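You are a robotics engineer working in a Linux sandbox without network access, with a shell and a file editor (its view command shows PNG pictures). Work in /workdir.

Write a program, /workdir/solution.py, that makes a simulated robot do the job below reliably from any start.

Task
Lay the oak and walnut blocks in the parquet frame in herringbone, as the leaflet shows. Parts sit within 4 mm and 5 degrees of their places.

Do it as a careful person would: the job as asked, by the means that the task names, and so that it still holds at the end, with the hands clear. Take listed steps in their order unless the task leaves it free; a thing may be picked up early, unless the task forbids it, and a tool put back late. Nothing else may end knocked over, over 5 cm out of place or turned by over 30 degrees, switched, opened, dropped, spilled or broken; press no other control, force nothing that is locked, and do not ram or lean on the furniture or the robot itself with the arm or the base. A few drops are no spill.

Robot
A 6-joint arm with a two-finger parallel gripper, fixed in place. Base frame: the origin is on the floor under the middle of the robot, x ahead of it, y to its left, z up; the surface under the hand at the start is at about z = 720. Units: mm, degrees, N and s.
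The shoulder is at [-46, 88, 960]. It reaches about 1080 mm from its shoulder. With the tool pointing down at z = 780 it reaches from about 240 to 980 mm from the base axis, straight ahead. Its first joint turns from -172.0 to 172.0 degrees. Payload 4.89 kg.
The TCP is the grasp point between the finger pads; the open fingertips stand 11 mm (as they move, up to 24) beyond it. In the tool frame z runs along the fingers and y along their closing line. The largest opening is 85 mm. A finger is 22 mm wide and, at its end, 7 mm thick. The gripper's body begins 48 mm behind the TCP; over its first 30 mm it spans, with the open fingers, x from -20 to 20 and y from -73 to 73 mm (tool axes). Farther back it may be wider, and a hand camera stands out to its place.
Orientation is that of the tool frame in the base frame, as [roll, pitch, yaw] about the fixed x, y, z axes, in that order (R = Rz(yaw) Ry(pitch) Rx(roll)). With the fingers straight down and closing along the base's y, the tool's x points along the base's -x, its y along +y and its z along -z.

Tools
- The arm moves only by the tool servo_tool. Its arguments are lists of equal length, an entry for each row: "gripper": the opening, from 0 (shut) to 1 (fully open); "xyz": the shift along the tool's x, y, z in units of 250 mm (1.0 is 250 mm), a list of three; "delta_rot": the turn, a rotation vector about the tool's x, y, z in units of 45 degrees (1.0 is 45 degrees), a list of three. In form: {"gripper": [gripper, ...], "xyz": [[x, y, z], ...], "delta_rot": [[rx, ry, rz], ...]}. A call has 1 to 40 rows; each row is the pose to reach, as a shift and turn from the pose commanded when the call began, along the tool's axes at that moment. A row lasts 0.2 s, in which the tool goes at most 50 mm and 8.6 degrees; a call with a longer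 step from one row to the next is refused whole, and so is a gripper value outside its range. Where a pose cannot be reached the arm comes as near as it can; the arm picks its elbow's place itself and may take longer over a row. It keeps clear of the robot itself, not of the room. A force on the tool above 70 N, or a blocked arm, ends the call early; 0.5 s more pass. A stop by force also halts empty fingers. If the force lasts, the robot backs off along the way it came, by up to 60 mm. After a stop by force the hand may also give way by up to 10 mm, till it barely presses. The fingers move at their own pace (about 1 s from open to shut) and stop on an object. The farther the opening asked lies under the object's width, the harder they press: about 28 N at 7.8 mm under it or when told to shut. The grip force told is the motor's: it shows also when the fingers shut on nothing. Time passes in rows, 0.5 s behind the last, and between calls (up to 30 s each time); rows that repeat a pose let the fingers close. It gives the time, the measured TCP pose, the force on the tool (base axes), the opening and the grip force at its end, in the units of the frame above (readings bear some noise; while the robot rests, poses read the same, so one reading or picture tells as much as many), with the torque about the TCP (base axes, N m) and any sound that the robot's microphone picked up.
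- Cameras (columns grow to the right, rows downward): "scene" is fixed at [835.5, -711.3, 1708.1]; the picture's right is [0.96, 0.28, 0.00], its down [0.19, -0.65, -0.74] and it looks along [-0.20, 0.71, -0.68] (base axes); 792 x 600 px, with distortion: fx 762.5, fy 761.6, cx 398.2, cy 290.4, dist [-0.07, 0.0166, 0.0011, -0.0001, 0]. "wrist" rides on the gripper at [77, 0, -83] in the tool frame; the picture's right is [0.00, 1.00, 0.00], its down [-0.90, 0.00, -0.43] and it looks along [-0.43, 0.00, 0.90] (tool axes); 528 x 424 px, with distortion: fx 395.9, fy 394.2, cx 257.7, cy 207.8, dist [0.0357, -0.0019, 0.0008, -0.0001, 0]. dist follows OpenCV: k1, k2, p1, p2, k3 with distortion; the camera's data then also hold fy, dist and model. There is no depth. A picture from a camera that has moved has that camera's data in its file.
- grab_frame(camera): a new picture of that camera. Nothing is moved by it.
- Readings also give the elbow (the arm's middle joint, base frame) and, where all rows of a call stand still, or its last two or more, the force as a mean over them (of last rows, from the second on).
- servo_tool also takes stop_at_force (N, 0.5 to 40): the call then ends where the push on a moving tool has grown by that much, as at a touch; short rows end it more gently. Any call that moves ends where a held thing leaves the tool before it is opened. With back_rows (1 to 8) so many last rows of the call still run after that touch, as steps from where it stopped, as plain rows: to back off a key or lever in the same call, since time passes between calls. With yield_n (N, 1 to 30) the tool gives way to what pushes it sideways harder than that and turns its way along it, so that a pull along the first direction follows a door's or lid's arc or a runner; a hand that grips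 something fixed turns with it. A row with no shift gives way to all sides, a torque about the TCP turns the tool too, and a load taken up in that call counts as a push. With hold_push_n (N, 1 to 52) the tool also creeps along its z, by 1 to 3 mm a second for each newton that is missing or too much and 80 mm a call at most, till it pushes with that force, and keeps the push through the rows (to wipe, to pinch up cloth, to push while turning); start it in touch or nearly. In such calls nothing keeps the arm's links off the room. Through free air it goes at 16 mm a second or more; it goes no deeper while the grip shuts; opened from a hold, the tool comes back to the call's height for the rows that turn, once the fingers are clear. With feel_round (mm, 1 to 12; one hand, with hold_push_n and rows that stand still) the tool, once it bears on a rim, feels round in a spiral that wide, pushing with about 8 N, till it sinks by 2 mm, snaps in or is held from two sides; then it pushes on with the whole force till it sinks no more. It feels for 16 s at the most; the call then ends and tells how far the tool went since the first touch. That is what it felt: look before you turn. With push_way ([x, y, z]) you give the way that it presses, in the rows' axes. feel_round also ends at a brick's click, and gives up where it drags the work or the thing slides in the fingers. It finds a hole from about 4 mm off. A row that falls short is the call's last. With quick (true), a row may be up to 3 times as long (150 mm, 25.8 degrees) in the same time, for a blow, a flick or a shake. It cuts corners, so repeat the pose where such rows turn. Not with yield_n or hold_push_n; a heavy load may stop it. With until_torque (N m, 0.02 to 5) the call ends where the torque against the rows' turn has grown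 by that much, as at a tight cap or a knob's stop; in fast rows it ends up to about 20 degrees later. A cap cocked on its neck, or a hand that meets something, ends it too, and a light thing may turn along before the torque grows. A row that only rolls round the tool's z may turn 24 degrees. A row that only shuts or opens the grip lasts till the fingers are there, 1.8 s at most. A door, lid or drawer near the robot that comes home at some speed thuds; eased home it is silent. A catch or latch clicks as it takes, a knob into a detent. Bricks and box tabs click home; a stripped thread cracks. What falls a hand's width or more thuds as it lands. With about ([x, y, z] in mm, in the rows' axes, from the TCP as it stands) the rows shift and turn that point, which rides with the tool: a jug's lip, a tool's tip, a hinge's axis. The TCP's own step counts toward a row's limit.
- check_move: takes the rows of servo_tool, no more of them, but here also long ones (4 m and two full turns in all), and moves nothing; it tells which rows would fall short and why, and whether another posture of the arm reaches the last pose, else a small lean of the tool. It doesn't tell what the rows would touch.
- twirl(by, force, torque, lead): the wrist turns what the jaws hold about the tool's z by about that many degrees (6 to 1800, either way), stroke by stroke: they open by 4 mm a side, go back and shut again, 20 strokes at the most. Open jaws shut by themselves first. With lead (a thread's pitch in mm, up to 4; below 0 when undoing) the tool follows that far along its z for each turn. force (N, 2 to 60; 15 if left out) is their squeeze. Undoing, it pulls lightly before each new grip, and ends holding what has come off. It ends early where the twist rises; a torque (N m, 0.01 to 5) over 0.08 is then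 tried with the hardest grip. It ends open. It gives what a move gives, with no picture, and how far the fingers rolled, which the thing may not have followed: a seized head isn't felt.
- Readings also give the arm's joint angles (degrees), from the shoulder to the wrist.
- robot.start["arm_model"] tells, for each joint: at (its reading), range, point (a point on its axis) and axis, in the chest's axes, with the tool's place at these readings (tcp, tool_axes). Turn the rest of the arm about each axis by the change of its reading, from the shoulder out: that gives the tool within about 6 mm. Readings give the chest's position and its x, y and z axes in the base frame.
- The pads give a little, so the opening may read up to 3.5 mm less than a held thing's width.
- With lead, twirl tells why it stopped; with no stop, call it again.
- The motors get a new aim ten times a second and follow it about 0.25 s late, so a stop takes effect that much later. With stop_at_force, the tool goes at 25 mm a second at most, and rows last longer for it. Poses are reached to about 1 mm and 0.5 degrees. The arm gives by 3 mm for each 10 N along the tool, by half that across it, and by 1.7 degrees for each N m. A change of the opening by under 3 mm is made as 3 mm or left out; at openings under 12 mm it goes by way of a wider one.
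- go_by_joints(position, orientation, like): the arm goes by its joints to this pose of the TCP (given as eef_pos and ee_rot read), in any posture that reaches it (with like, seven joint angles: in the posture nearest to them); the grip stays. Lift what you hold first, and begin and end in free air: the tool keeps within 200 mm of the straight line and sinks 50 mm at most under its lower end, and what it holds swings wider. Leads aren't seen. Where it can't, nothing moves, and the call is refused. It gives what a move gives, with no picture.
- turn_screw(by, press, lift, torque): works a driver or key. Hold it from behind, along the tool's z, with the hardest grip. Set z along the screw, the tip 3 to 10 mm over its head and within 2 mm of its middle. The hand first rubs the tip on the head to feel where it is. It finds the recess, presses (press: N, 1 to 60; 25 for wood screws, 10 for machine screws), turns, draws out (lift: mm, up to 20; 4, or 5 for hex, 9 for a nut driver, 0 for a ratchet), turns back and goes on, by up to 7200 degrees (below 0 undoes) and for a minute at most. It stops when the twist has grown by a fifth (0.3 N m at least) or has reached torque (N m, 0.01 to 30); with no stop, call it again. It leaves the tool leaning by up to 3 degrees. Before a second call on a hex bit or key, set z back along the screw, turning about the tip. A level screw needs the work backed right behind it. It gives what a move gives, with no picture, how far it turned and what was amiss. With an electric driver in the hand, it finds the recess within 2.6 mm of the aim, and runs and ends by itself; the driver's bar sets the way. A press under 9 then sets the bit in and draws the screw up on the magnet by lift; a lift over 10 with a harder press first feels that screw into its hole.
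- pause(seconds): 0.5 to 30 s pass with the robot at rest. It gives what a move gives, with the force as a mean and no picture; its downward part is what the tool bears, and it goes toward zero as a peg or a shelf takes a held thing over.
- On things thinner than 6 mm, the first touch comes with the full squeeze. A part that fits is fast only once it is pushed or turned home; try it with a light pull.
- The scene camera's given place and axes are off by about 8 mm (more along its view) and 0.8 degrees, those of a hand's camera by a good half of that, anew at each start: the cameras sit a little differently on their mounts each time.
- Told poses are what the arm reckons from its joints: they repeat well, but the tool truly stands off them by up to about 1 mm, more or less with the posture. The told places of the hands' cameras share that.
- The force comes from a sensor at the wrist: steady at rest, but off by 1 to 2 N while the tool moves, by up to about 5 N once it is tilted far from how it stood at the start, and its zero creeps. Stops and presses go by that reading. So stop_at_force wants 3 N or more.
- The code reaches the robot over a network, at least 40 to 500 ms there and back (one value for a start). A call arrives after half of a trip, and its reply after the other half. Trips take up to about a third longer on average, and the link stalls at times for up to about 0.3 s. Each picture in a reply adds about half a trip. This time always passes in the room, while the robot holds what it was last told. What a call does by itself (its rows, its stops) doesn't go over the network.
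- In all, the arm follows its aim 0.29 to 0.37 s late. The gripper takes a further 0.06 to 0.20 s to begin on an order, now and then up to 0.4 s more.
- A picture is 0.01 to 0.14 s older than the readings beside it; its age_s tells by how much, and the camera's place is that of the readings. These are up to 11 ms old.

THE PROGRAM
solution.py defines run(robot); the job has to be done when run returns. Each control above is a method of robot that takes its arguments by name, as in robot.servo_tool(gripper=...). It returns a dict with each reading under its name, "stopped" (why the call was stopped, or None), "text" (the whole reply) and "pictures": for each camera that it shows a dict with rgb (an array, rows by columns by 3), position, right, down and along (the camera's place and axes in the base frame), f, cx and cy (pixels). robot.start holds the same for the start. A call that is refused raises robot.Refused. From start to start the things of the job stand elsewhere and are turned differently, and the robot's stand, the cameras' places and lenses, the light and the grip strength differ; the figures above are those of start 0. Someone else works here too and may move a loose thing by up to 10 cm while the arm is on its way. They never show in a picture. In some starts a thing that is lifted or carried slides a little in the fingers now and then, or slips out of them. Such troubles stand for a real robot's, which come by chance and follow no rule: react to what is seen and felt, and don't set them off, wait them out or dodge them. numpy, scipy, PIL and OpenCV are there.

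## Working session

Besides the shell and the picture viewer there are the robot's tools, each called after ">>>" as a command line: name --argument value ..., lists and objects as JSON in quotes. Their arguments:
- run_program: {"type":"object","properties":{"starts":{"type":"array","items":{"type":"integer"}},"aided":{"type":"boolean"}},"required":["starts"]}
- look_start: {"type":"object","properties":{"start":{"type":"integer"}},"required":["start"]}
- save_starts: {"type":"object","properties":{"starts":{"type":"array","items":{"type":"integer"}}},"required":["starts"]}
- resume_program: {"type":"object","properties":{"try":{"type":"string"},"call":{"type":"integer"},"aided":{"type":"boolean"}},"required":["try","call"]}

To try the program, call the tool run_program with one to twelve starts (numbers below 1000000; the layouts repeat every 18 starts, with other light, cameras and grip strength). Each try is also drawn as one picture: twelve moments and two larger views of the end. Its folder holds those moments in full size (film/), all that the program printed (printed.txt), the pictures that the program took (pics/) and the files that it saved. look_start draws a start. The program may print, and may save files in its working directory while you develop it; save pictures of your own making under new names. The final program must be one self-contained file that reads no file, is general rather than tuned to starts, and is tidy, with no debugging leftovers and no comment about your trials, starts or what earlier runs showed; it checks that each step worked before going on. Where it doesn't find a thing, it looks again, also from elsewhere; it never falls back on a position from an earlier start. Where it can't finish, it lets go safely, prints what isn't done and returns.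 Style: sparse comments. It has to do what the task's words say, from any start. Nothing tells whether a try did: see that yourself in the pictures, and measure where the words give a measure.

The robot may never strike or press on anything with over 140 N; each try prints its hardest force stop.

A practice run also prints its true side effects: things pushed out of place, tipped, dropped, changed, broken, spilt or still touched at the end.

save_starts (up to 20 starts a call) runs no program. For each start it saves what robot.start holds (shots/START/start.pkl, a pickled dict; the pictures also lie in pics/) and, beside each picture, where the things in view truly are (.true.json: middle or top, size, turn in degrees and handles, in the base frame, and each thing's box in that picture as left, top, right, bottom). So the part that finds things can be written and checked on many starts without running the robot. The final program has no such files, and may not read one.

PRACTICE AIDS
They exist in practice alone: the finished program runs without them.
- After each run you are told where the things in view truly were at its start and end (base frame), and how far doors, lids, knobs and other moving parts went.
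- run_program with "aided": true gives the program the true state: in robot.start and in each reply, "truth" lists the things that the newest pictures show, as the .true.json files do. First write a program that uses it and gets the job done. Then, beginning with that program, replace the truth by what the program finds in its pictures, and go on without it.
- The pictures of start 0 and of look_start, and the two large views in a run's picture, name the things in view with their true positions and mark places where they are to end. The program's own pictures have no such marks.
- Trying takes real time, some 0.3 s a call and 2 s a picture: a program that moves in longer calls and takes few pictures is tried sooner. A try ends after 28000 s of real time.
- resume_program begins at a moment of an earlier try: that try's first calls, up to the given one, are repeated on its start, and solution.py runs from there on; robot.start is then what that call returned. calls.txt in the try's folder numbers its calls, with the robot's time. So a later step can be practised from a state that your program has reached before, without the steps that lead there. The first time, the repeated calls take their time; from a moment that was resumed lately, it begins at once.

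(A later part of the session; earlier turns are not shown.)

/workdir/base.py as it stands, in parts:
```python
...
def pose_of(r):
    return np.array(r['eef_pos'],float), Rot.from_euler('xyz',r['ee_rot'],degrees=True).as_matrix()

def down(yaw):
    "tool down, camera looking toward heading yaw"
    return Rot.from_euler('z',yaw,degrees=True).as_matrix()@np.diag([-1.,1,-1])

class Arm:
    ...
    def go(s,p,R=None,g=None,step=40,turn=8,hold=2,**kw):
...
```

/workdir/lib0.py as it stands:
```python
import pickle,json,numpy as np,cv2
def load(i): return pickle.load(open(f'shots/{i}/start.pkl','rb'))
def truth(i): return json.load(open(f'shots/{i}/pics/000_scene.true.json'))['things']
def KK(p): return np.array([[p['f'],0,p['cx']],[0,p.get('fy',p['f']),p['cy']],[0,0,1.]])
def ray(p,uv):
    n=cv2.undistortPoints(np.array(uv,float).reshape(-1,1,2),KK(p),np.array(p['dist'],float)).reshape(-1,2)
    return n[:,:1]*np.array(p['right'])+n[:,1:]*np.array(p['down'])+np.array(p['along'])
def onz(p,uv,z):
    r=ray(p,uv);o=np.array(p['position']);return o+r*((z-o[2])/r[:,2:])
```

View /workdir/v/a.png

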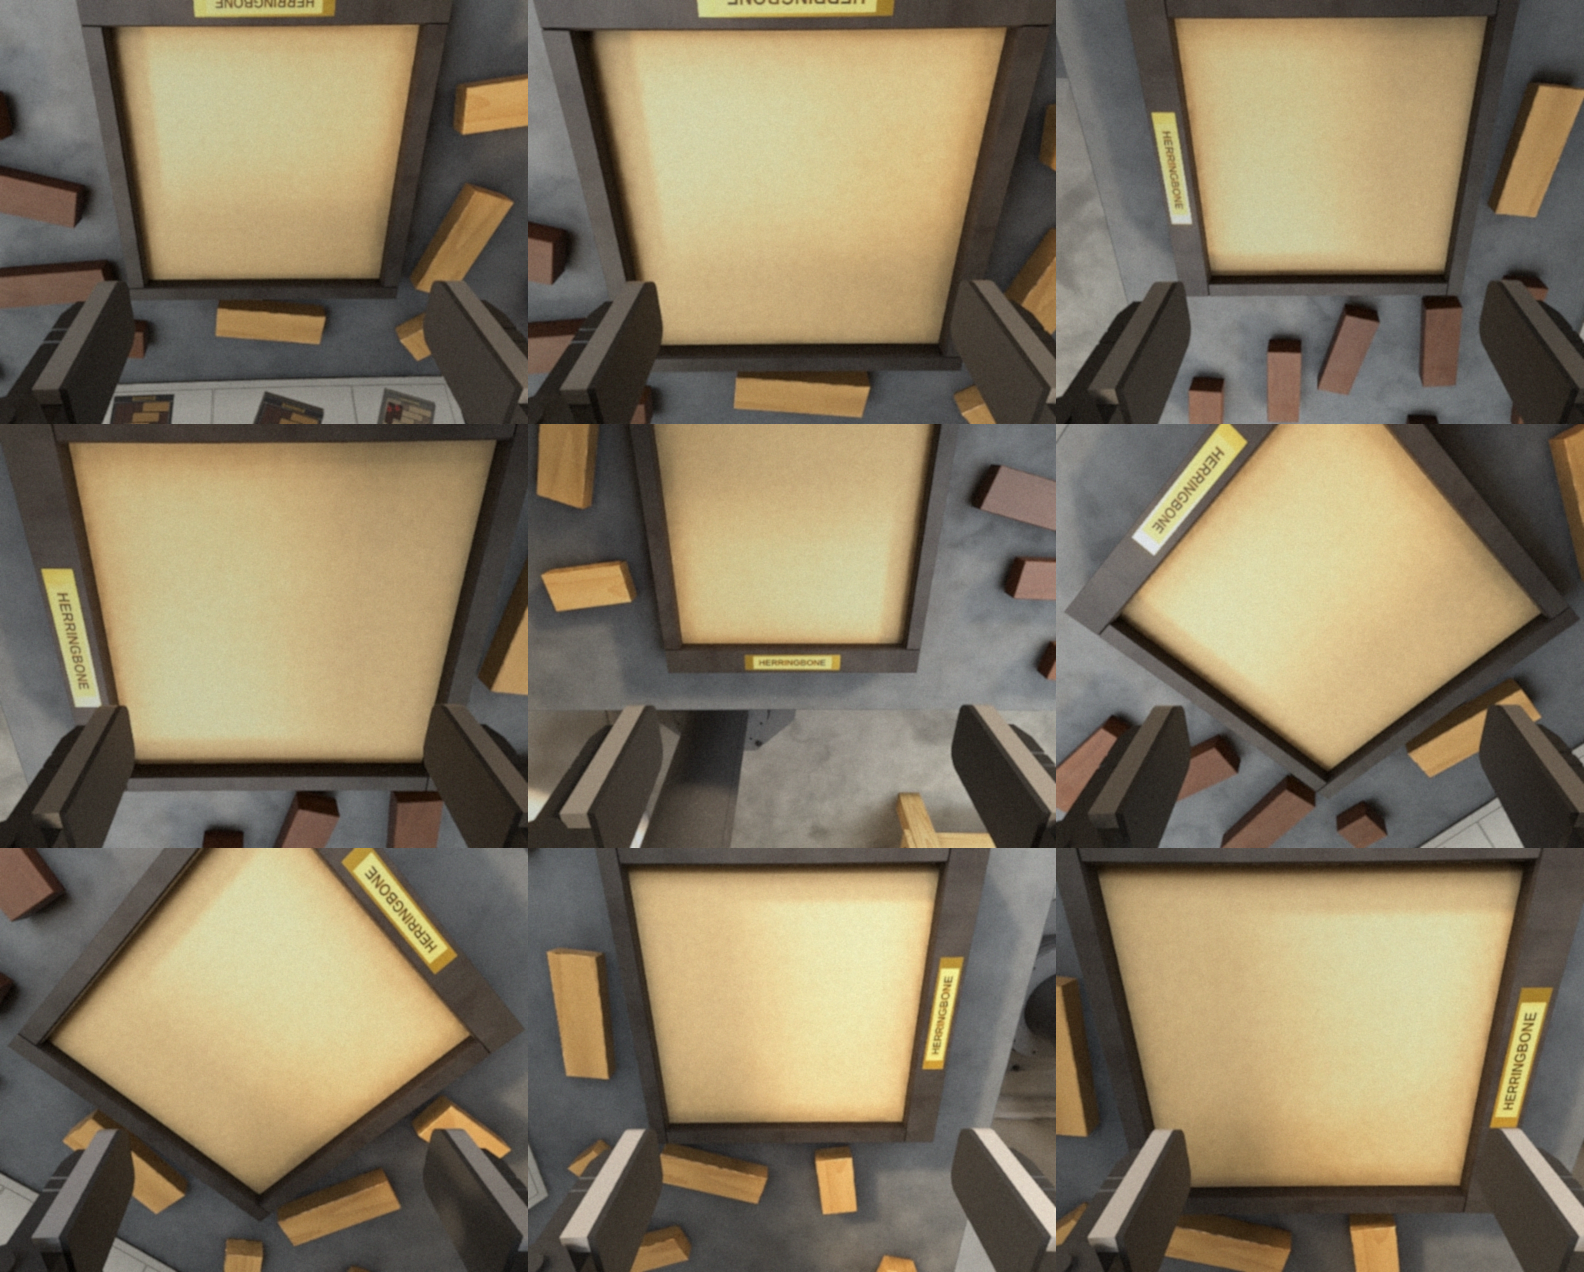

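```bash
cd /workdir; python3 -c "
import pickle,cv2,numpy as np
o=pickle.load(open('runs/003_start0/out.pkl','rb'))
ims=[g['pictures']['wrist']['rgb'] for g in o]
def cr(i,x,y,w=130,h=100,f=4):
    c=ims[i][y:y+h,x:x+w]
    c=(255*(np.clip(c/255.,0,1))**0.55).astype(np.uint8)
    return cv2.resize(c,None,fx=f,fy=f,interpolation=cv2.INTER_CUBIC)
t=[cr(1,0,0),cr(1,398,0),cr(1,100,290),cr(5,200,290),cr(6,0,140),cr(8,398,0)]
cv2.imwrite('v/a.png',np.vstack([np.hstack(t[0:3]),np.hstack(t[3:6])])[:,:,::-1])
print(ims[1][150,20:110].mean(1).round())
print(ims[1][330:380,260].mean(1).round())
print(ims[1][20:50,260].mean(1).round())
"
```

```text
[137. 135. 136. 136. 135. 132. 128. 130. 131. 127. 124. 125. 127. 123.
 122. 126. 124. 124. 126. 127. 126. 126. 126. 125. 111.  96.  91.  95.
  96.  92.  92.  90.  92.  96.  95.  91.  93.  91.  91.  90.  91.  93.
  95.  95.  94.  97.  98.  93.  73.  41.  29.  31.  31.  30.  27.  28.
  29.  28.  21.  21.  23.  30.  33.  40.  44.  51.  58.  65.  74.  88.
  96. 109. 121. 130. 135. 139. 139. 148. 157. 154. 156. 159. 163. 167.
 168. 172. 176. 175. 169. 171.]
[149. 150. 147. 151. 151. 151. 147. 141. 137. 127. 118. 111.  99.  71.
  40.  21.  22.  24.  24.  24.  30.  30.  31.  31.  33.  33.  39.  41.
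  45.  50.  50.  49.  50.  50.  47.  42.  48.  52.  52.  50.  45.  41.
  34.  36.  34.  35.  38.  40.  36.  41.]
[ 79.  73.  70.  70.  70.  71.  72.  74.  66.  70. 107. 136. 142. 140.
 140. 144. 151. 155. 158. 164. 170. 169. 168. 171. 173. 174. 174. 175.
 178. 176.]
```

View /workdir/v/a.png

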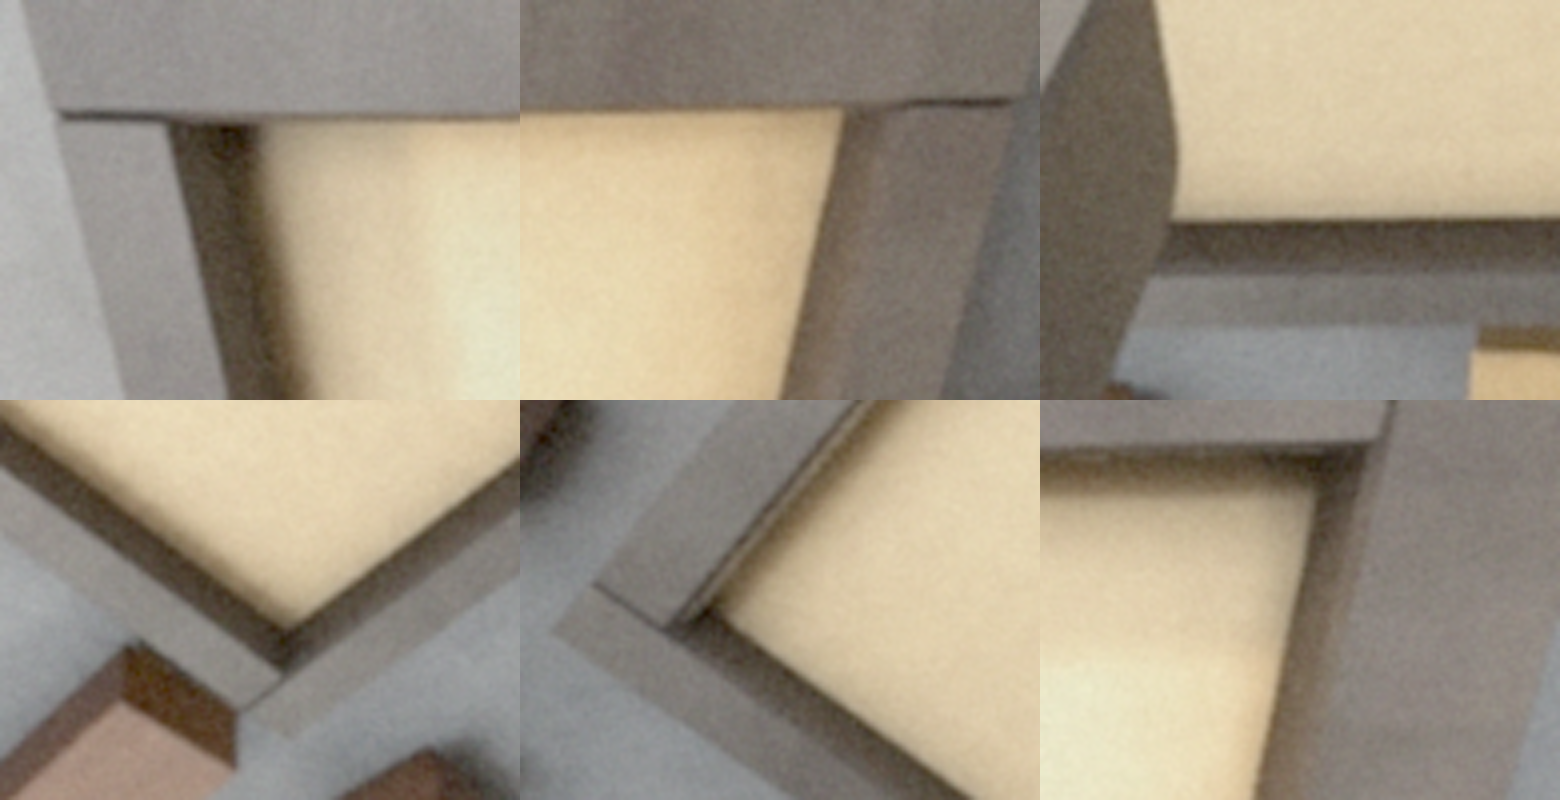

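```bash
cd /workdir; cat > fit0.py <<'E'
import pickle,sys,numpy as np,cv2
from scipy.optimize import least_squares
from scipy.spatial.transform import Rotation as Rot
from scipy.ndimage import map_coordinates
from base import pose_of
from lib0 import KK
o=pickle.load(open(sys.argv[1],'rb'))
MODE=sys.argv[2]
CAMR=np.array([[0,1,0],[-0.9028,0,-0.4301],[-0.4301,0,0.9028]]).T
def campose(g,x):
    w=g['pictures']['wrist']
    if MODE=='cam':
        p=w['position'];R=np.array([w['right'],w['down'],w['along']]).T
        u,_,vt=np.linalg.svd(R);R=u@vt
    else:
        p,R=pose_of(g['r']);p=p+R@[77,0,-83];R=R@CAMR
    return p+R@x[:3],R@Rot.from_rotvec(x[3:6],degrees=True).as_matrix()
def proj(g,x,P):
    w=g['pictures']['wrist'];p,R=campose(g,x)
    return cv2.projectPoints((P-p)@R,np.zeros(3),np.zeros(3),KK(w),w['dist'])[0].reshape(-1,2)
names='fx fy yaw zf zr a b0 b1 oa o0 o1 la l0 l1 zl ta t0 t1'.split()
x0=np.array([0,0,0,0,0,0, 599,317,-45,738,752,108,108,108,122,134,122,38,113,129,752.5,108,108,108.])
def segs(x):
    fx,fy,yaw,zf,zr,a,b0,b1,oa,o0,o1,la,l0,l1,zl,ta,t0,t1=x[6:]
    b1=b0
    S=[]
    def rect(a,y0,y1,z,tag):
        c=[(-a,y0,z),(a,y0,z),(a,y1,z),(-a,y1,z)]
        for i in range(4): S.append((c[i],c[(i+1)%4],tag,i))
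    rect(a,-b0,b1,zf,'f');rect(oa,-o0,o1,zr,'o');rect(la,-l1,-l0,zl,'l');rect(ta,-t0,t1,zr,'t')
    R=Rot.from_euler('z',yaw,degrees=True).as_matrix()
    return [(R@A+[fx,fy,0],R@B+[fx,fy,0],t,i) for A,B,t,i in S]
def measure(x,rad,tags):
    M=[]
    for k,g in enumerate(o):
        w=g['pictures']['wrist'];im=w['rgb'].astype(np.float32);p,R=campose(g,x)
        for j,(A,B,t,i) in enumerate(segs(x)):
            if t not in tags: continue
            d=(B-A)/np.linalg.norm(B-A);nin=np.cross([0,0,1],d);side=nin@(p-A)
            if t=='f' and side<5: continue
            if t=='o' and side<5: continue
            n=max(2,int(np.linalg.norm(B-A)/8));f=(np.arange(n)+.5)/n*.9+.05
            P=A+f[:,None]*(B-A);uv=proj(g,x,P);tv=proj(g,x,P+d)-uv;tv/=np.linalg.norm(tv,axis=1)[:,None]
            nv=np.c_[-tv[:,1],tv[:,0]];nv*=np.sign(((proj(g,x,P+nin)-uv)*nv).sum(1))[:,None]
            s=np.arange(-rad-1,rad+1.1,.5)
            for u,T,N in zip(uv,tv,nv):
                if not(8<u[0]<520 and 8<u[1]<416) or (u[1]>272 and (u[0]<145 or u[0]>410)): continue
                q=u+s[:,None,None]*N+np.arange(-3,4)[None,:,None]*T
                pr=cv2.remap(im,q[...,0].astype('f'),q[...,1].astype('f'),cv2.INTER_LINEAR).mean(1)
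                gr=pr[2:]-pr[:-2]
                m=np.linalg.norm(gr,axis=1) if t in 'ot' else np.maximum(gr[:,:2].sum(1),0)
                b=np.argmax(m)
                if b in(0,len(m)-1) or m[b]<8: continue
                off=s[b+1]+.25*(m[b-1]-m[b+1])/(m[b-1]-2*m[b]+m[b+1])
                e=u+off*N
                r=cv2.undistortPoints(e.reshape(1,1,2),KK(w),w['dist']).ravel()
                M.append((k,j,r[0],r[1],e[0],e[1]))
    return np.array(M)
def res(x,M):
    S=segs(x);A=np.array([s[0] for s in S]);B=np.array([s[1] for s in S]);r=np.zeros(len(M))
    for k,g in enumerate(o):
        m=M[:,0]==k;p,R=campose(g,x);n=np.cross(A-p,B-p)@R;n/=np.hypot(n[:,0],n[:,1])[:,None]
        n=n[M[m,1].astype(int)];r[m]=395*(n[:,0]*M[m,2]+n[:,1]*M[m,3]+n[:,2])
    return r
x=x0.copy()
for rad,tags in[(20,'f'),(10,'f'),(8,'fl'),(8,'flo'),(4,'flo'),(4,'flot'),(2.5,'flot'),(2.5,'flot')]:
    M=measure(x,rad,tags)
    sg=np.r_[[10]*3,[2]*3,[50]*3,[3]*15]
    if tags=='f': sg[9:]=.1
    x=least_squares(lambda x:np.r_[res(x,M),(x-x0)/sg*.3],x,loss='cauchy',f_scale=max(.4,rad/8)).x
    r=res(x,M);print(rad,len(M),np.median(abs(r)).round(2))
print(x[:6].round(2));print(dict(zip(names,x[6:].round(2).tolist())))
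for k in range(len(o)): print(k,' '.join('%s%d:%5.1f'%(s[2],s[3],np.median(r[(M[:,0]==k)&(M[:,1]==j)])) for j,s in enumerate(segs(x)) if ((M[:,0]==k)&(M[:,1]==j)).sum()>1))
out=[]
for k in (1,3,5,8):
    g=o[k];gx,gy=np.meshgrid(np.arange(-140,140,.4),np.arange(140,-140,-.4))
    R=Rot.from_euler('z',x[8],degrees=True).as_matrix()
    P=np.c_[gx.ravel(),gy.ravel(),np.full(gx.size,x[10])]@R.T+[x[6],x[7],0]
    uv=proj(g,x,P).reshape(*gx.shape,2).astype('f')
    out.append(cv2.remap(g['pictures']['wrist']['rgb'],uv[...,0],uv[...,1],cv2.INTER_CUBIC))
cv2.imwrite('v/a.png',(255*(np.vstack([np.hstack(out[:2]),np.hstack(out[2:])])[:,:,::-1]/255)**.6).astype('u1'))
E
python3 fit0.py runs/003_start0/out.pkl cam;python3 fit0.py runs/003_start0/out.pkl tcp
```

```text
/workdir/fit0.py:70: RuntimeWarning: invalid value encountered in divide
  x=least_squares(lambda x:np.r_[res(x,M),(x-x0)/sg*.3],x,loss='cauchy',f_scale=max(.4,rad/8)).x
/workdir/fit0.py:70: RuntimeWarning: divide by zero encountered in divide
  x=least_squares(lambda x:np.r_[res(x,M),(x-x0)/sg*.3],x,loss='cauchy',f_scale=max(.4,rad/8)).x
Traceback (most recent call last):
  File "/workdir/fit0.py", line 70, in <module>
    x=least_squares(lambda x:np.r_[res(x,M),(x-x0)/sg*.3],x,loss='cauchy',f_scale=max(.4,rad/8)).x
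      ~~~~~~~~~~~~~^^^^^^^^^^^^^^^^^^^^^^^^^^^^^^^^^^^^^^^^^^^^^^^^^^^^^^^^^^^^^^^^^^^^^^^^^^^^^
ValueError: Residuals are not finite in the initial point.
/workdir/fit0.py:70: RuntimeWarning: invalid value encountered in divide
  x=least_squares(lambda x:np.r_[res(x,M),(x-x0)/sg*.3],x,loss='cauchy',f_scale=max(.4,rad/8)).x
/workdir/fit0.py:70: RuntimeWarning: divide by zero encountered in divide
  x=least_squares(lambda x:np.r_[res(x,M),(x-x0)/sg*.3],x,loss='cauchy',f_scale=max(.4,rad/8)).x
Traceback (most recent call last):
  File "/workdir/fit0.py", line 70, in <module>
    x=least_squares(lambda x:np.r_[res(x,M),(x-x0)/sg*.3],x,loss='cauchy',f_scale=max(.4,rad/8)).x
      ~~~~~~~~~~~~~^^^^^^^^^^^^^^^^^^^^^^^^^^^^^^^^^^^^^^^^^^^^^^^^^^^^^^^^^^^^^^^^^^^^^^^^^^^^^
ValueError: Residuals are not finite in the initial point.
```

```bash
cd /workdir; sed -i 's/sg=np.r_\[\[10\]\*3/sg=np.r_[[10.]*3/' fit0.py; python3 fit0.py runs/003_start0/out.pkl cam;python3 fit0.py runs/003_start0/out.pkl tcp
```

```text
20 692 0.18
10 676 0.18
8 834 0.21
8 1386 0.28
4 1244 0.2
4 1727 0.2
2.5 1740 0.2
2.5 1753 0.2
[-6.27  6.45 -9.9  -0.21  0.08  0.04]
{'fx': 598.12, 'fy': 317.66, 'yaw': -44.76, 'zf': 755.22, 'zr': 767.56, 'a': 103.11, 'b0': 105.53, 'b1': 108.0, 'oa': 121.71, 'o0': 127.7, 'o1': 119.21, 'la': 39.47, 'l0': 111.19, 'l1': 127.48, 'zl': 768.03, 'ta': 108.82, 't0': 106.41, 't1': 106.55}
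0 f1: -0.4 f2: -0.1 f3: -0.1 o1:  0.1 o2: -0.1 l2:  0.0 t0: -1.7 t1:  0.0 t2: -0.3
1 f1:  0.4 f2: -0.0 f3: -0.4 o1:  0.0 o2:  0.0 l2: -0.0 t0: -2.1 t1:  0.1 t2:  0.0
2 f0: -0.1 f1: -0.6 f2: -0.0 o0:  0.2 o1: -0.2 o2: -0.0 l0:  0.2 l2:  0.1 t0: -0.0 t1: -0.4 t2: -0.1
3 f0: -0.4 f1:  0.2 f2:  0.2 o0:  0.1 o1:  0.3 o2:  0.5 l0:  0.1 l2:  0.2 t0:  0.0 t1:  0.0 t2:  0.3
4 f0:  0.2 f1:  0.6 f3:  0.1 o0:  0.3 o1:  0.1 o3:  0.8 l0: -0.2 l1:  0.1 l2: -0.6 t0:  0.1 t1: -0.0
5 f0:  0.4 f1: -0.3 f2: -0.1 f3: -0.0 o0: -0.1 o1: -0.3 o2: -0.2 l0:  0.2 l2:  0.0 t0: -2.6 t1: -0.3 t2: -0.3
6 f0: -0.1 f1:  0.2 f2:  0.2 f3:  0.1 o0: -0.1 o1: -0.1 o2:  0.1 o3:  1.1 l0: -0.2 l2: -0.0 t1: -0.0 t2:  0.2
7 f0:  0.2 f2: -0.0 f3:  0.2 o0: -0.8 o2: -0.0 o3:  0.6 l0: -0.5 l1:  0.1 l2: -1.8 t0:  0.4 t1:  0.1 t2:  0.0
8 f0: -0.1 f2: -0.1 f3:  0.1 o0: -1.4 o2: -0.0 l0: -1.4 l1: -0.1 l2: -0.3 t0:  0.5 t1:  0.1 t2: -0.1
20 691 0.28
10 675 0.24
8 834 0.25
8 1355 0.29
4 1235 0.24
4 1720 0.22
2.5 1774 0.22
2.5 1774 0.22
[-6.71 -0.34  5.37 -0.14  0.22 -0.26]
{'fx': 598.25, 'fy': 318.69, 'yaw': -44.44, 'zf': 738.2, 'zr': 750.6, 'a': 103.26, 'b0': 105.63, 'b1': 108.0, 'oa': 121.79, 'o0': 131.47, 'o1': 119.31, 'la': 39.39, 'l0': 111.3, 'l1': 127.34, 'zl': 751.37, 'ta': 108.88, 't0': 106.6, 't1': 106.63}
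0 f1: -0.7 f2:  0.1 f3:  0.4 o1: -0.2 o2:  0.1 l2:  0.0 t0: -1.7 t1: -0.1 t2: -0.2
1 f1:  0.3 f2: -0.2 f3: -0.4 o1: -0.0 o2: -0.2 l2: -0.2 t0: -2.3 t1:  0.1 t2: -0.2
2 f0:  0.3 f1: -0.5 f2: -0.2 o0:  0.3 o1:  0.1 o2: -0.3 l0:  0.7 l2: -0.0 t0:  0.2 t1: -0.2 t2: -0.3
3 f0: -0.2 f1:  0.0 f2: -0.1 o0: -0.2 o1: -0.1 o2:  0.1 l0:  0.3 l2:  0.3 t0: -0.1 t1: -0.2 t2:  0.0
4 f0:  0.2 f1:  0.5 f3:  0.0 o0: -0.0 o1: -0.0 o3: -0.1 l0: -0.3 l1:  0.0 l2: -0.2 t0:  0.2 t1: -0.1
5 f0: -0.2 f1:  0.1 f2:  0.7 f3:  0.0 o0: -1.4 o1:  0.1 o2:  0.6 l0: -0.1 l2:  0.7 t0: -0.6 t1:  0.0 t2:  0.6
6 f0:  0.1 f1:  0.2 f2:  0.2 f3:  0.0 o0:  0.4 o1:  0.1 o2:  0.1 o3:  0.6 l0: -2.0 l1: -0.0 l2: -0.1 t1:  0.1 t2:  0.3
7 f0: -0.1 f2: -0.2 f3: -0.4 o0: -0.1 o2: -0.2 o3:  0.3 l0: -0.8 l1:  0.6 l2: -1.3 t0:  0.0 t1:  0.2 t2: -0.2
8 f0:  0.1 f2:  0.2 f3:  0.1 o0:  0.2 o2:  0.4 l0: -1.2 l1: -0.2 l2: -0.1 t0:  0.5 t1: -0.0 t2:  0.3
```

View /workdir/v/a.png

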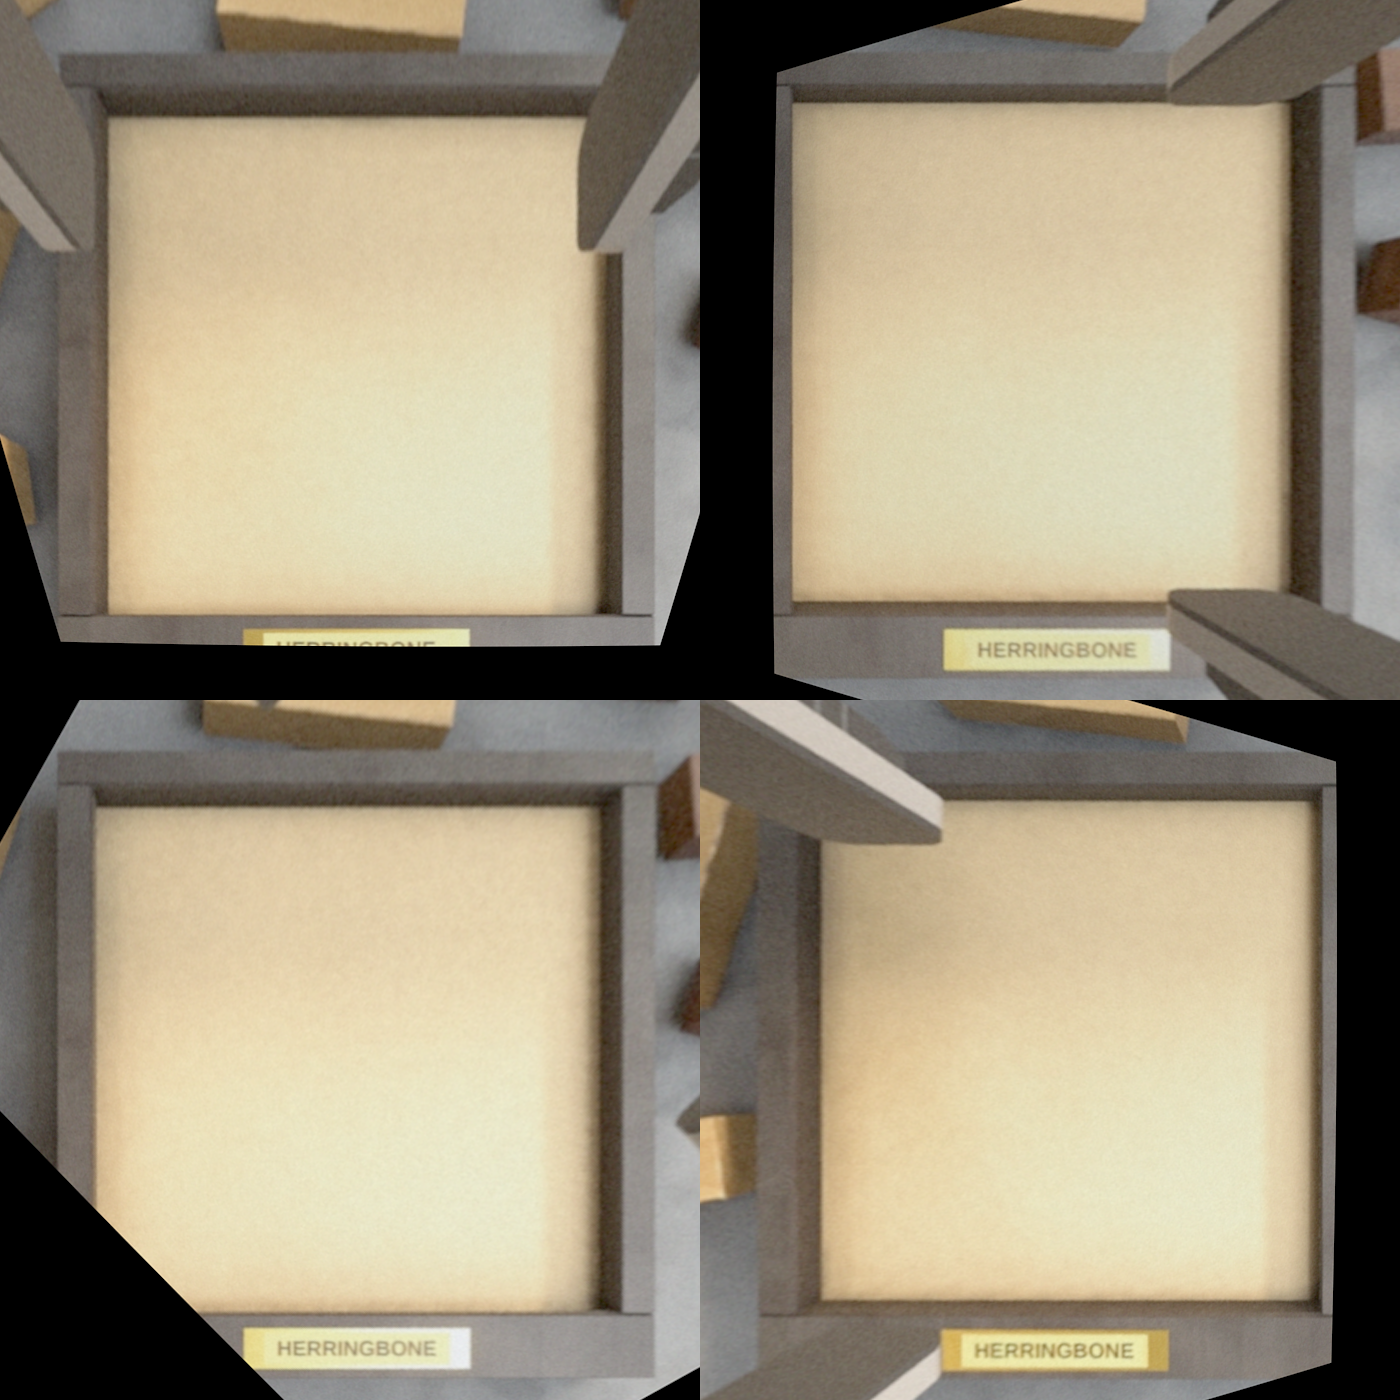

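```bash
cd /workdir; sed -i 's/^x0=np.array.*/x0=np.array([-6.7,0,3,0,0,0, 600.1,316.9,-44.5,739.5,752,106.3,106.3,106.3,119.3,131.5,119.3,45,111.3,127.3,752.7,106.3,106.3,106.3])/; s/\[(20,.f.),(10,.f.),(8,.fl.),(8,.flo.),/[(8,"l"),(6,"lo"),(6,"flo"),/; s/if tags==.f.: sg\[9:\]=.1/sg[10]=.01\n    if rad>4: sg[9:]=.02/' fit0.py; python3 fit0.py runs/003_start0/out.pkl cam;python3 fit0.py runs/003_start0/out.pkl tcp
```

```text
8 199 0.32
6 729 0.22
6 1367 0.21
4 1322 0.19
4 1982 0.25
2.5 2048 0.21
2.5 2011 0.21
[-5.72 -0.17  4.03 -0.2  -0.05  0.3 ]
{'fx': 599.86, 'fy': 315.96, 'yaw': -45.04, 'zf': 739.54, 'zr': 752.0, 'a': 105.49, 'b0': 105.63, 'b1': 106.3, 'oa': 119.3, 'o0': 131.45, 'o1': 119.24, 'la': 45.19, 'l0': 111.21, 'l1': 127.53, 'zl': 752.63, 'ta': 106.42, 't0': 105.49, 't1': 106.58}
0 f1: -1.5 f2: -0.0 f3: -0.0 o1:  0.1 o2: -0.0 o3: -0.2 l2:  0.0 t0: -0.0 t1:  0.1 t2: -0.4
1 f1: -1.0 f2:  0.1 f3: -0.2 o1:  0.1 o2:  0.1 o3: -0.4 l2:  0.0 t0: -0.1 t1:  0.2 t2:  0.1
2 f0: -0.1 f1: -0.2 f2: -0.1 o0: -0.1 o1: -0.1 o2: -0.1 l0:  0.2 l1:  0.0 l2:  0.2 l3:  0.3 t0:  1.2 t1: -0.4 t2: -0.1 t3: -1.2
3 f0: -0.3 f1: -0.0 f2:  0.2 o0: -0.4 o1:  0.3 o2:  0.7 l0: -0.0 l2:  0.2 l3: -0.4 t0:  1.8 t1:  0.0 t2:  0.4 t3: -2.2
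4 f0:  0.2 f1: -0.2 f3:  0.1 o0:  0.1 o1:  0.2 o3: -0.0 l0: -0.1 l1: -0.0 l2: -0.5 l3:  0.0 t0:  0.5 t1:  0.1
5 f0:  0.4 f1: -0.3 f2: -0.2 f3:  0.1 o0: -0.8 o1: -0.2 o2: -0.3 o3:  0.1 l0:  0.2 l1: -0.1 l2: -0.1 t0: -1.0 t1: -0.3 t2: -0.3
6 f0: -0.2 f1:  1.7 f2:  0.2 f3:  0.4 o0:  0.3 o1: -0.0 o2:  0.0 o3:  0.2 l0: -1.3 l2:  0.1 l3:  0.2 t0: -2.2 t1: -0.0 t2:  0.2 t3: -2.3
7 f0:  0.2 f2: -0.0 f3:  0.3 o0:  0.2 o2:  0.0 o3:  0.3 l0: -0.6 l1: -0.0 l2: -0.8 l3:  0.0 t0:  1.8 t1:  0.2 t2:  0.0 t3: -2.2
8 f0: -0.0 f2: -0.1 f3:  0.3 o0: -0.0 o2:  0.1 o3:  0.1 l0: -1.3 l1: -0.1 l2: -0.2 t0:  2.1 t1:  0.1 t2: -0.1 t3: -2.6
8 198 0.29
6 730 0.27
6 1365 0.25
4 1313 0.22
4 1971 0.29
2.5 2050 0.24
2.5 2015 0.24
[-6.14  0.2   3.92 -0.14  0.08 -0.02]
{'fx': 599.98, 'fy': 317.0, 'yaw': -44.71, 'zf': 739.5, 'zr': 752.0, 'a': 105.62, 'b0': 105.74, 'b1': 106.3, 'oa': 119.49, 'o0': 131.57, 'o1': 119.41, 'la': 45.23, 'l0': 111.4, 'l1': 127.48, 'zl': 752.79, 'ta': 106.55, 't0': 105.75, 't1': 106.69}
0 f1: -1.1 f2:  0.1 f3:  0.5 o1: -0.2 o2:  0.0 o3:  0.3 l2:  0.0 t0: -0.1 t1: -0.1 t2: -0.2
1 f1: -1.0 f2: -0.2 f3: -0.2 o1: -0.0 o2: -0.3 o3: -0.5 l2: -0.2 t0: -0.1 t1:  0.2 t2: -0.2
2 f0:  0.3 f1: -0.1 f2: -0.3 o0:  0.2 o1:  0.0 o2: -0.4 l0:  0.7 l1:  0.1 l2: -0.1 l3:  0.2 t0:  1.4 t1: -0.2 t2: -0.3 t3: -1.6
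3 f0: -0.1 f1: -0.2 f2: -0.1 o0: -0.2 o1: -0.1 o2:  0.3 l0:  0.2 l2:  0.3 l3:  0.1 t0:  1.6 t1: -0.1 t2: -0.0 t3: -2.1
4 f0:  0.2 f1: -0.3 f3:  0.0 o0: -0.1 o1:  0.1 o3: -0.1 l0: -0.2 l1: -0.2 l2: -0.1 l3:  0.0 t0:  0.6 t1: -0.0
5 f0: -0.2 f1: -0.1 f2:  0.7 f3:  0.2 o0: -1.4 o1:  0.1 o2:  0.5 o3:  0.1 l0: -0.1 l1:  0.1 l2:  0.7 t0: -2.0 t1:  0.1 t2:  0.5
6 f0:  0.0 f1:  2.0 f2:  0.2 f3:  0.2 o0:  0.5 o1:  0.1 o2:  0.1 o3: -0.1 l0: -2.1 l2: -0.0 l3:  0.0 t0: -2.3 t1:  0.2 t2:  0.3 t3: -2.5
7 f0: -0.2 f2: -0.2 f3: -0.2 o0: -0.1 o2: -0.2 o3: -0.6 l0: -0.9 l1:  0.4 l2: -0.3 l3: -0.8 t0:  1.2 t1:  0.2 t2: -0.2 t3: -2.6
8 f0:  0.1 f2:  0.2 f3:  0.3 o0:  0.2 o2:  0.4 o3:  0.1 l0: -1.0 l1: -0.4 l2: -0.1 t0:  2.0 t1:  0.0 t2:  0.2 t3: -2.6
```

```bash
cd /workdir
python3 -c "
from lib0 import *
def corners(t):
    a=np.radians(t['yaw']);u=np.array([np.cos(a),np.sin(a)]);v=np.array([-u[1],u[0]]);c=np.array(t['centre'][:2]);L=t['size'][0]/2
    return np.array([c+u*L*i+v*17.5*j for i,j in((1,1),(-1,1),(-1,-1),(1,-1))])
def d(A,B):
    return min(min(-cv2.pointPolygonTest(A.astype('f'),tuple(p),True) for p in B),min(-cv2.pointPolygonTest(B.astype('f'),tuple(p),True) for p in A))
for i in range(18):
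    s=load(i);T=truth(i);o=np.array(s['arm_model']['point'][0][:2])
    far=[]
    for t in T:
        v=np.array(t['centre'][:2])-o;r=np.hypot(*v)
        if r>900: far.append('%s %d (ax %d)'%(t['name'][:9],r,(t['yaw']-np.degrees(np.arctan2(v[1],v[0]))+np.degrees(np.arcsin(134/r))+90)%180-90))
    C=[corners(t) for t in T]
    print(i,o,'gap %.0f'%min(d(C[a],C[b]) for a in range(16) for b in range(a)),set(t['name'] for t in T if 'block' not in t['name']),far)
"
```

```text
0 [60.  0.] gap 18 set() ['square wa 958 (ax -46)']
1 [60.  0.] gap 18 set() ['short wal 909 (ax -82)', 'square wa 957 (ax 66)', 'long oak  953 (ax -29)']
2 [60.  0.] gap 21 set() ['square oa 993 (ax -35)', 'square wa 915 (ax 5)', 'short wal 920 (ax -39)', 'long waln 900 (ax 65)']
3 [60.  0.] gap 20 set() []
4 [60.  0.] gap 18 set() []
5 [60.  0.] gap 16 set() []
6 [60.  0.] gap 15 set() []
7 [60.  0.] gap 23 set() ['square wa 962 (ax 3)', 'short oak 986 (ax -64)']
8 [60.  0.] gap 18 set() ['long oak  922 (ax -30)']
9 [60.  0.] gap 23 set() []
10 [60.  0.] gap 13 set() ['long waln 956 (ax -50)', 'long oak  916 (ax -40)']
11 [60.  0.] gap 19 set() ['long waln 989 (ax -70)', 'short wal 915 (ax -84)']
12 [60.  0.] gap 24 set() ['square oa 924 (ax -74)', 'short wal 931 (ax 2)']
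13 [60.  0.] gap 17 set() []
14 [60.  0.] gap 22 set() ['square wa 1003 (ax -13)', 'long waln 975 (ax 18)']
15 [60.  0.] gap 26 set() ['long oak  905 (ax 81)', 'long waln 995 (ax 9)']
16 [60.  0.] gap 22 set() ['long oak  925 (ax -27)', 'square wa 954 (ax 75)']
17 [60.  0.] gap 28 set() ['short oak 912 (ax 60)', 'long oak  927 (ax -68)', 'square wa 945 (ax 51)', 'short wal 1019 (ax 49)', 'long waln 924 (ax 24)']
```

```bash
cd /workdir; cat base.py > solution.py; cat >> solution.py <<'E'
def run(robot):
    a=Arm(robot)
    c=np.array([600,316,0.]);u=np.array([.7071,-.7071,0]);v=np.array([.7071,.7071,0])
    def F(x,y,z): return c+u*x+v*y+[0,0,z]
    out=[]
    def show(n,r): print(n,np.round(a.p,2),r['eef_pos'],r['ee_rot'],r['ft_force'],r.get('mean force'),r['grip_width'],r['grasp_force'],(r['stopped'] or '')[:30],r['time'])
    def pic(n):
        g=robot.grab_frame(camera='wrist'); g['r']=a.last; g['cmd']=(a.p.copy(),a.R.copy()); g['n']=n; out.append(g); return g
    a.go([550,280,1000],down(45))
    a.go(F(0,-80,800),down(45),g=.5)
    pic('s')
    for d in ([0.3,0,0],[0.3,0,0],[0.3,0,0],[0,0.3,0],[0,0.3,0],[0,0.3,0],[0,-0.9,0],[-.9,0,0]):
        show(d,a.go(a.p+d,hold=1)); pic('s')
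    for i in range(3):
        a.go(a.p+[0,20*(i-1),20]); show(i,a.go(F(0,-80,800))); pic('s')
    for t in (0.2,0.2,0.2,-0.6):
        show(t,a.go(a.p,Rot.from_euler('z',t,degrees=True).as_matrix()@a.R,hold=1)); pic('s')
    for w in (0,20,35,42,50,60,85):
        a.go(F(0,0,772),down(45),g=w/85,hold=5)
        show(('touch',w),a.go(F(0,0,740),step=1.5,stop_at_force=3))
        a.go(F(0,0,772))
    a.go(F(0,0,800),g=0,hold=5); pic('f0')
    a.go(F(85,0,769))
    for x in (95,97,99,100,101,102,103,104,105):
        r=a.go(F(x,0,769),hold=3); show(('push',x),r)
        if np.linalg.norm(r['ft_force'])>20: break
    a.go(F(85,0,769)); a.go(F(0,0,800)); pic('f1')
    # drag
    b=np.array([928,146,740.]); h=np.degrees(np.arctan2(146,868))-np.degrees(np.arcsin(134/880))
    R=down(h)@Rot.from_euler('y',-25,degrees=True).as_matrix()
    if R[0,2]<0: R=down(h)@Rot.from_euler('y',25,degrees=True).as_matrix()
    a.go([700,200,860],down(h),g=15/85)
    p=b-R@[11,0,24]
    print(R)
    a.go(p+[0,0,40],R); a.go(p+[0,0,8],R)
    show('t',a.go(p-[0,0,8],step=1.5,stop_at_force=3))
    show('t',a.go(a.p-[0,0,2],hold=3)); pic('d')
    for i in range(3): show('d',a.go(a.p-[20,7,0],step=5))
    pic('d')
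    a.go(a.p+[0,0,40]); g=pic('d')
    print([t for t in g['truth'] if t['name']=='short walnut block'])
    # grip
    a.go([747,106,820],down(-48),g=45/85); pic('g')
    a.go([747,106,755],step=20); pic('g')
    show('grip',a.go(a.p,g=0,hold=5)); pic('g')
    show('lift',a.go(a.p+[0,0,45],step=20)); pic('g')
    a.go(F(0,0,800),down(45)); pic('g')
    a.go(F(0,0,782)); pic('g')
    show('set',a.go(F(0,0,760),step=1.5,stop_at_force=3))
    show('open',a.go(a.p,g=45/85,hold=3))
    a.go(F(0,0,800)); pic('g')
    a.go(F(0,0,860),g=1); pic('g')
    a.go(F(0,0,860),down(-45)); pic('g')
    a.go(F(0,0,800),down(-45),g=0,hold=4); 
    show('top',a.go(F(0,0,770),step=1.5,stop_at_force=3))
    a.go(F(0,0,860))
    pickle.dump(out,open('out.pkl','wb'))
E
```

```text
(no output)
```

>>> run_program --starts '[0]' --aided true

```text
start 0: the program ran to its end; ended at 153 s after 107 calls; force stops 0; side effects: none; picture: runs/004_start0/film.png
truly, at the start (base frame, mm): short oak block middle [433.0, 412.0, 730.0], turned 143.0 degrees; square oak block middle [320.0, 630.0, 730.0], turned -88.0 degrees; long walnut block middle [747.0, 106.0, 730.0], turned -48.0 degrees; long walnut block middle [830.0, -1.0, 730.0], turned 49.0 degrees; long walnut block middle [762.0, 185.0, 730.0], turned -60.0 degrees; short walnut block middle [710.0, 18.0, 730.0], turned -52.0 degrees; square walnut block middle [981.0, 264.0, 730.0], turned 141.0 degrees; square oak block middle [617.0, 561.0, 730.0], turned 83.0 degrees; short oak block middle [504.0, 621.0, 730.0], turned -116.0 degrees; long oak block middle [261.0, 489.0, 730.0], turned -58.0 degrees; long oak block middle [519.0, 733.0, 730.0], turned -50.0 degrees; long oak block middle [711.0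, 437.0, 730.0], turned 129.0 degrees; long oak block middle [529.0, 492.0, 730.0], turned -153.0 degrees; square walnut block middle [828.0, 351.0, 730.0], turned -51.0 degrees; short walnut block middle [928.0, 146.0, 730.0], turned -48.0 degrees; long walnut block middle [821.0, 259.0, 730.0], turned -40.0 degrees
truly, at the end (base frame, mm): short oak block middle [433.0, 412.0, 730.0], turned 143.0 degrees; square oak block middle [320.0, 630.0, 730.0], turned -88.0 degrees; long walnut block middle [599.0, 315.0, 750.0], turned 45.0 degrees; long walnut block middle [830.0, -1.0, 730.0], turned 49.0 degrees; long walnut block middle [762.0, 185.0, 730.0], turned -60.0 degrees; short walnut block middle [710.0, 18.0, 730.0], turned -52.0 degrees; square walnut block middle [981.0, 264.0, 730.0], turned 141.0 degrees; square oak block middle [617.0, 561.0, 730.0], turned 83.0 degrees; short oak block middle [504.0, 621.0, 730.0], turned -116.0 degrees; long oak block middle [261.0, 489.0, 730.0], turned -58.0 degrees; long oak block middle [711.0, 437.0, 730.0], turned 129.0 degrees; long oak block middle [529.0, 492.0, 730.0], turned -153.0 degrees; square walnut block middle [828.0, 351.0, 730.0], turned -51.0 degrees; short walnut block middle [869.0, 125.0, 730.0], turned -48.0 degrees; long walnut block middle [821.0, 259.0, 730.0], turned -40.0 degrees; parquet frame middle [599.0, 310.0, 736.0], turned -45.0 degrees
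] [-6.6, 3.6, 4.2] [-6.4, 3.57, 4.06] 0.0 15.1  85.5
('push', 100) [670.71 245.29 769.  ] [670.1, 246.7, 771.2] [179.6, 0.0, -135.0] [-6.3, 3.9, 5.1] [-6.3, 3.9, 5.03] 0.0 14.7  87.1
('push', 101) [671.42 244.58 769.  ] [671.3, 245.4, 771.4] [179.8, 0.0, -135.0] [-4.3, 2.3, 5.5] [-4.1, 2.13, 5.4] 0.0 15.5  88.8
('push', 102) [672.12 243.88 769.  ] [671.8, 244.8, 771.2] [179.8, 0.1, -135.1] [-3.6, 2.8, 5.0] [-3.54, 2.93, 4.88] 0.0 15.0  90.4
('push', 103) [672.83 243.17 769.  ] [672.5, 244.0, 771.6] [179.7, 0.0, -135.1] [-5.4, 2.7, 6.0] [-5.27, 2.44, 5.96] 0.0 15.5  92.1
('push', 104) [673.54 242.46 769.  ] [672.6, 243.9, 771.6] [179.7, 0.0, -135.1] [-5.4, 2.6, 6.0] [-5.43, 2.55, 5.97] 0.0 14.5  93.7
('push', 105) [674.25 241.75 769.  ] [673.6, 243.5, 771.5] [179.6, 0.0, -135.0] [-6.0, 3.5, 5.7] [-6.09, 3.57, 5.64] 0.0 15.5  95.4
[[-0.9062218  -0.01377504  0.42257816]
 [-0.01248443  0.99990512  0.00582158]
 [-0.42261826  0.         -0.90630779]]
t [928.6 147.3 767.1] [928.6, 147.3, 767.1] [-180.0, 25.4, -179.1] [-0.1, 0.9, 0.9] None 14.9 0.0 stopped in row 9: the force on 107.9
t [928.6 147.3 765.1] [928.5, 147.3, 767.0] [-180.0, 25.4, -179.1] [-1.1, 0.9, 4.0] [-1.21, 0.98, 3.81] 14.9 0.0  109.6
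d [908.6 140.3 765.1] [909.0, 140.8, 767.2] [-180.0, 25.6, -179.0] [1.1, 2.4, 3.2] [1.05, 2.18, 3.34] 14.9 0.1  112.0
d [888.6 133.3 765.1] [888.7, 133.6, 766.9] [-180.0, 25.6, -179.0] [0.9, 1.2, 3.8] [0.79, 1.36, 3.84] 14.9 0.0  114.3
d [868.6 126.3 765.1] [869.0, 126.3, 767.1] [-180.0, 25.6, -179.1] [1.2, 1.9, 3.8] [0.74, 1.99, 3.72] 14.9 0.2  116.5
[{'name': 'short walnut block', 'centre': [710.0, 18.0, 730.0], 'size': [70.0, 35.0, 20.0], 'yaw': -52.0, 'tilt': 0, 'foot_top_z': [720.0, 740.0]}, {'name': 'short walnut block', 'centre': [869.0, 125.0, 730.0], 'size': [70.0, 35.0, 20.0], 'yaw': -48.0, 'tilt': 0, 'foot_top_z': [720.0, 740.0]}]
grip [747. 106. 755.] [747.0, 106.1, 755.5] [-180.0, -0.2, 132.1] [-0.4, 1.1, 0.3] [-0.31, 0.86, 0.38] 34.7 27.6  126.0
lift [747. 106. 800.] [746.8, 105.7, 799.9] [-180.0, -0.2, 132.1] [-0.7, 0.4, -1.0] [-0.9, 0.52, -0.82] 34.7 28.0  128.1
set [599.8 315.4 775.4] [599.8, 315.4, 775.4] [-180.0, -0.1, -134.9] [-0.3, 1.0, 1.2] None 34.7 27.8 stopped in row 7: the force on 136.0
open [599.8 315.4 775.4] [599.8, 315.4, 775.5] [-180.0, -0.1, -134.9] [-0.4, 0.7, 0.6] [-0.46, 0.57, 0.63] 45.0 0.0  138.1
top [599.7 315.8 784.2] [599.7, 315.8, 784.2] [179.9, 0.0, 135.1] [-0.3, 0.6, 0.7] None 0.0 21.9 stopped in row 14: the force o 150.9
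```

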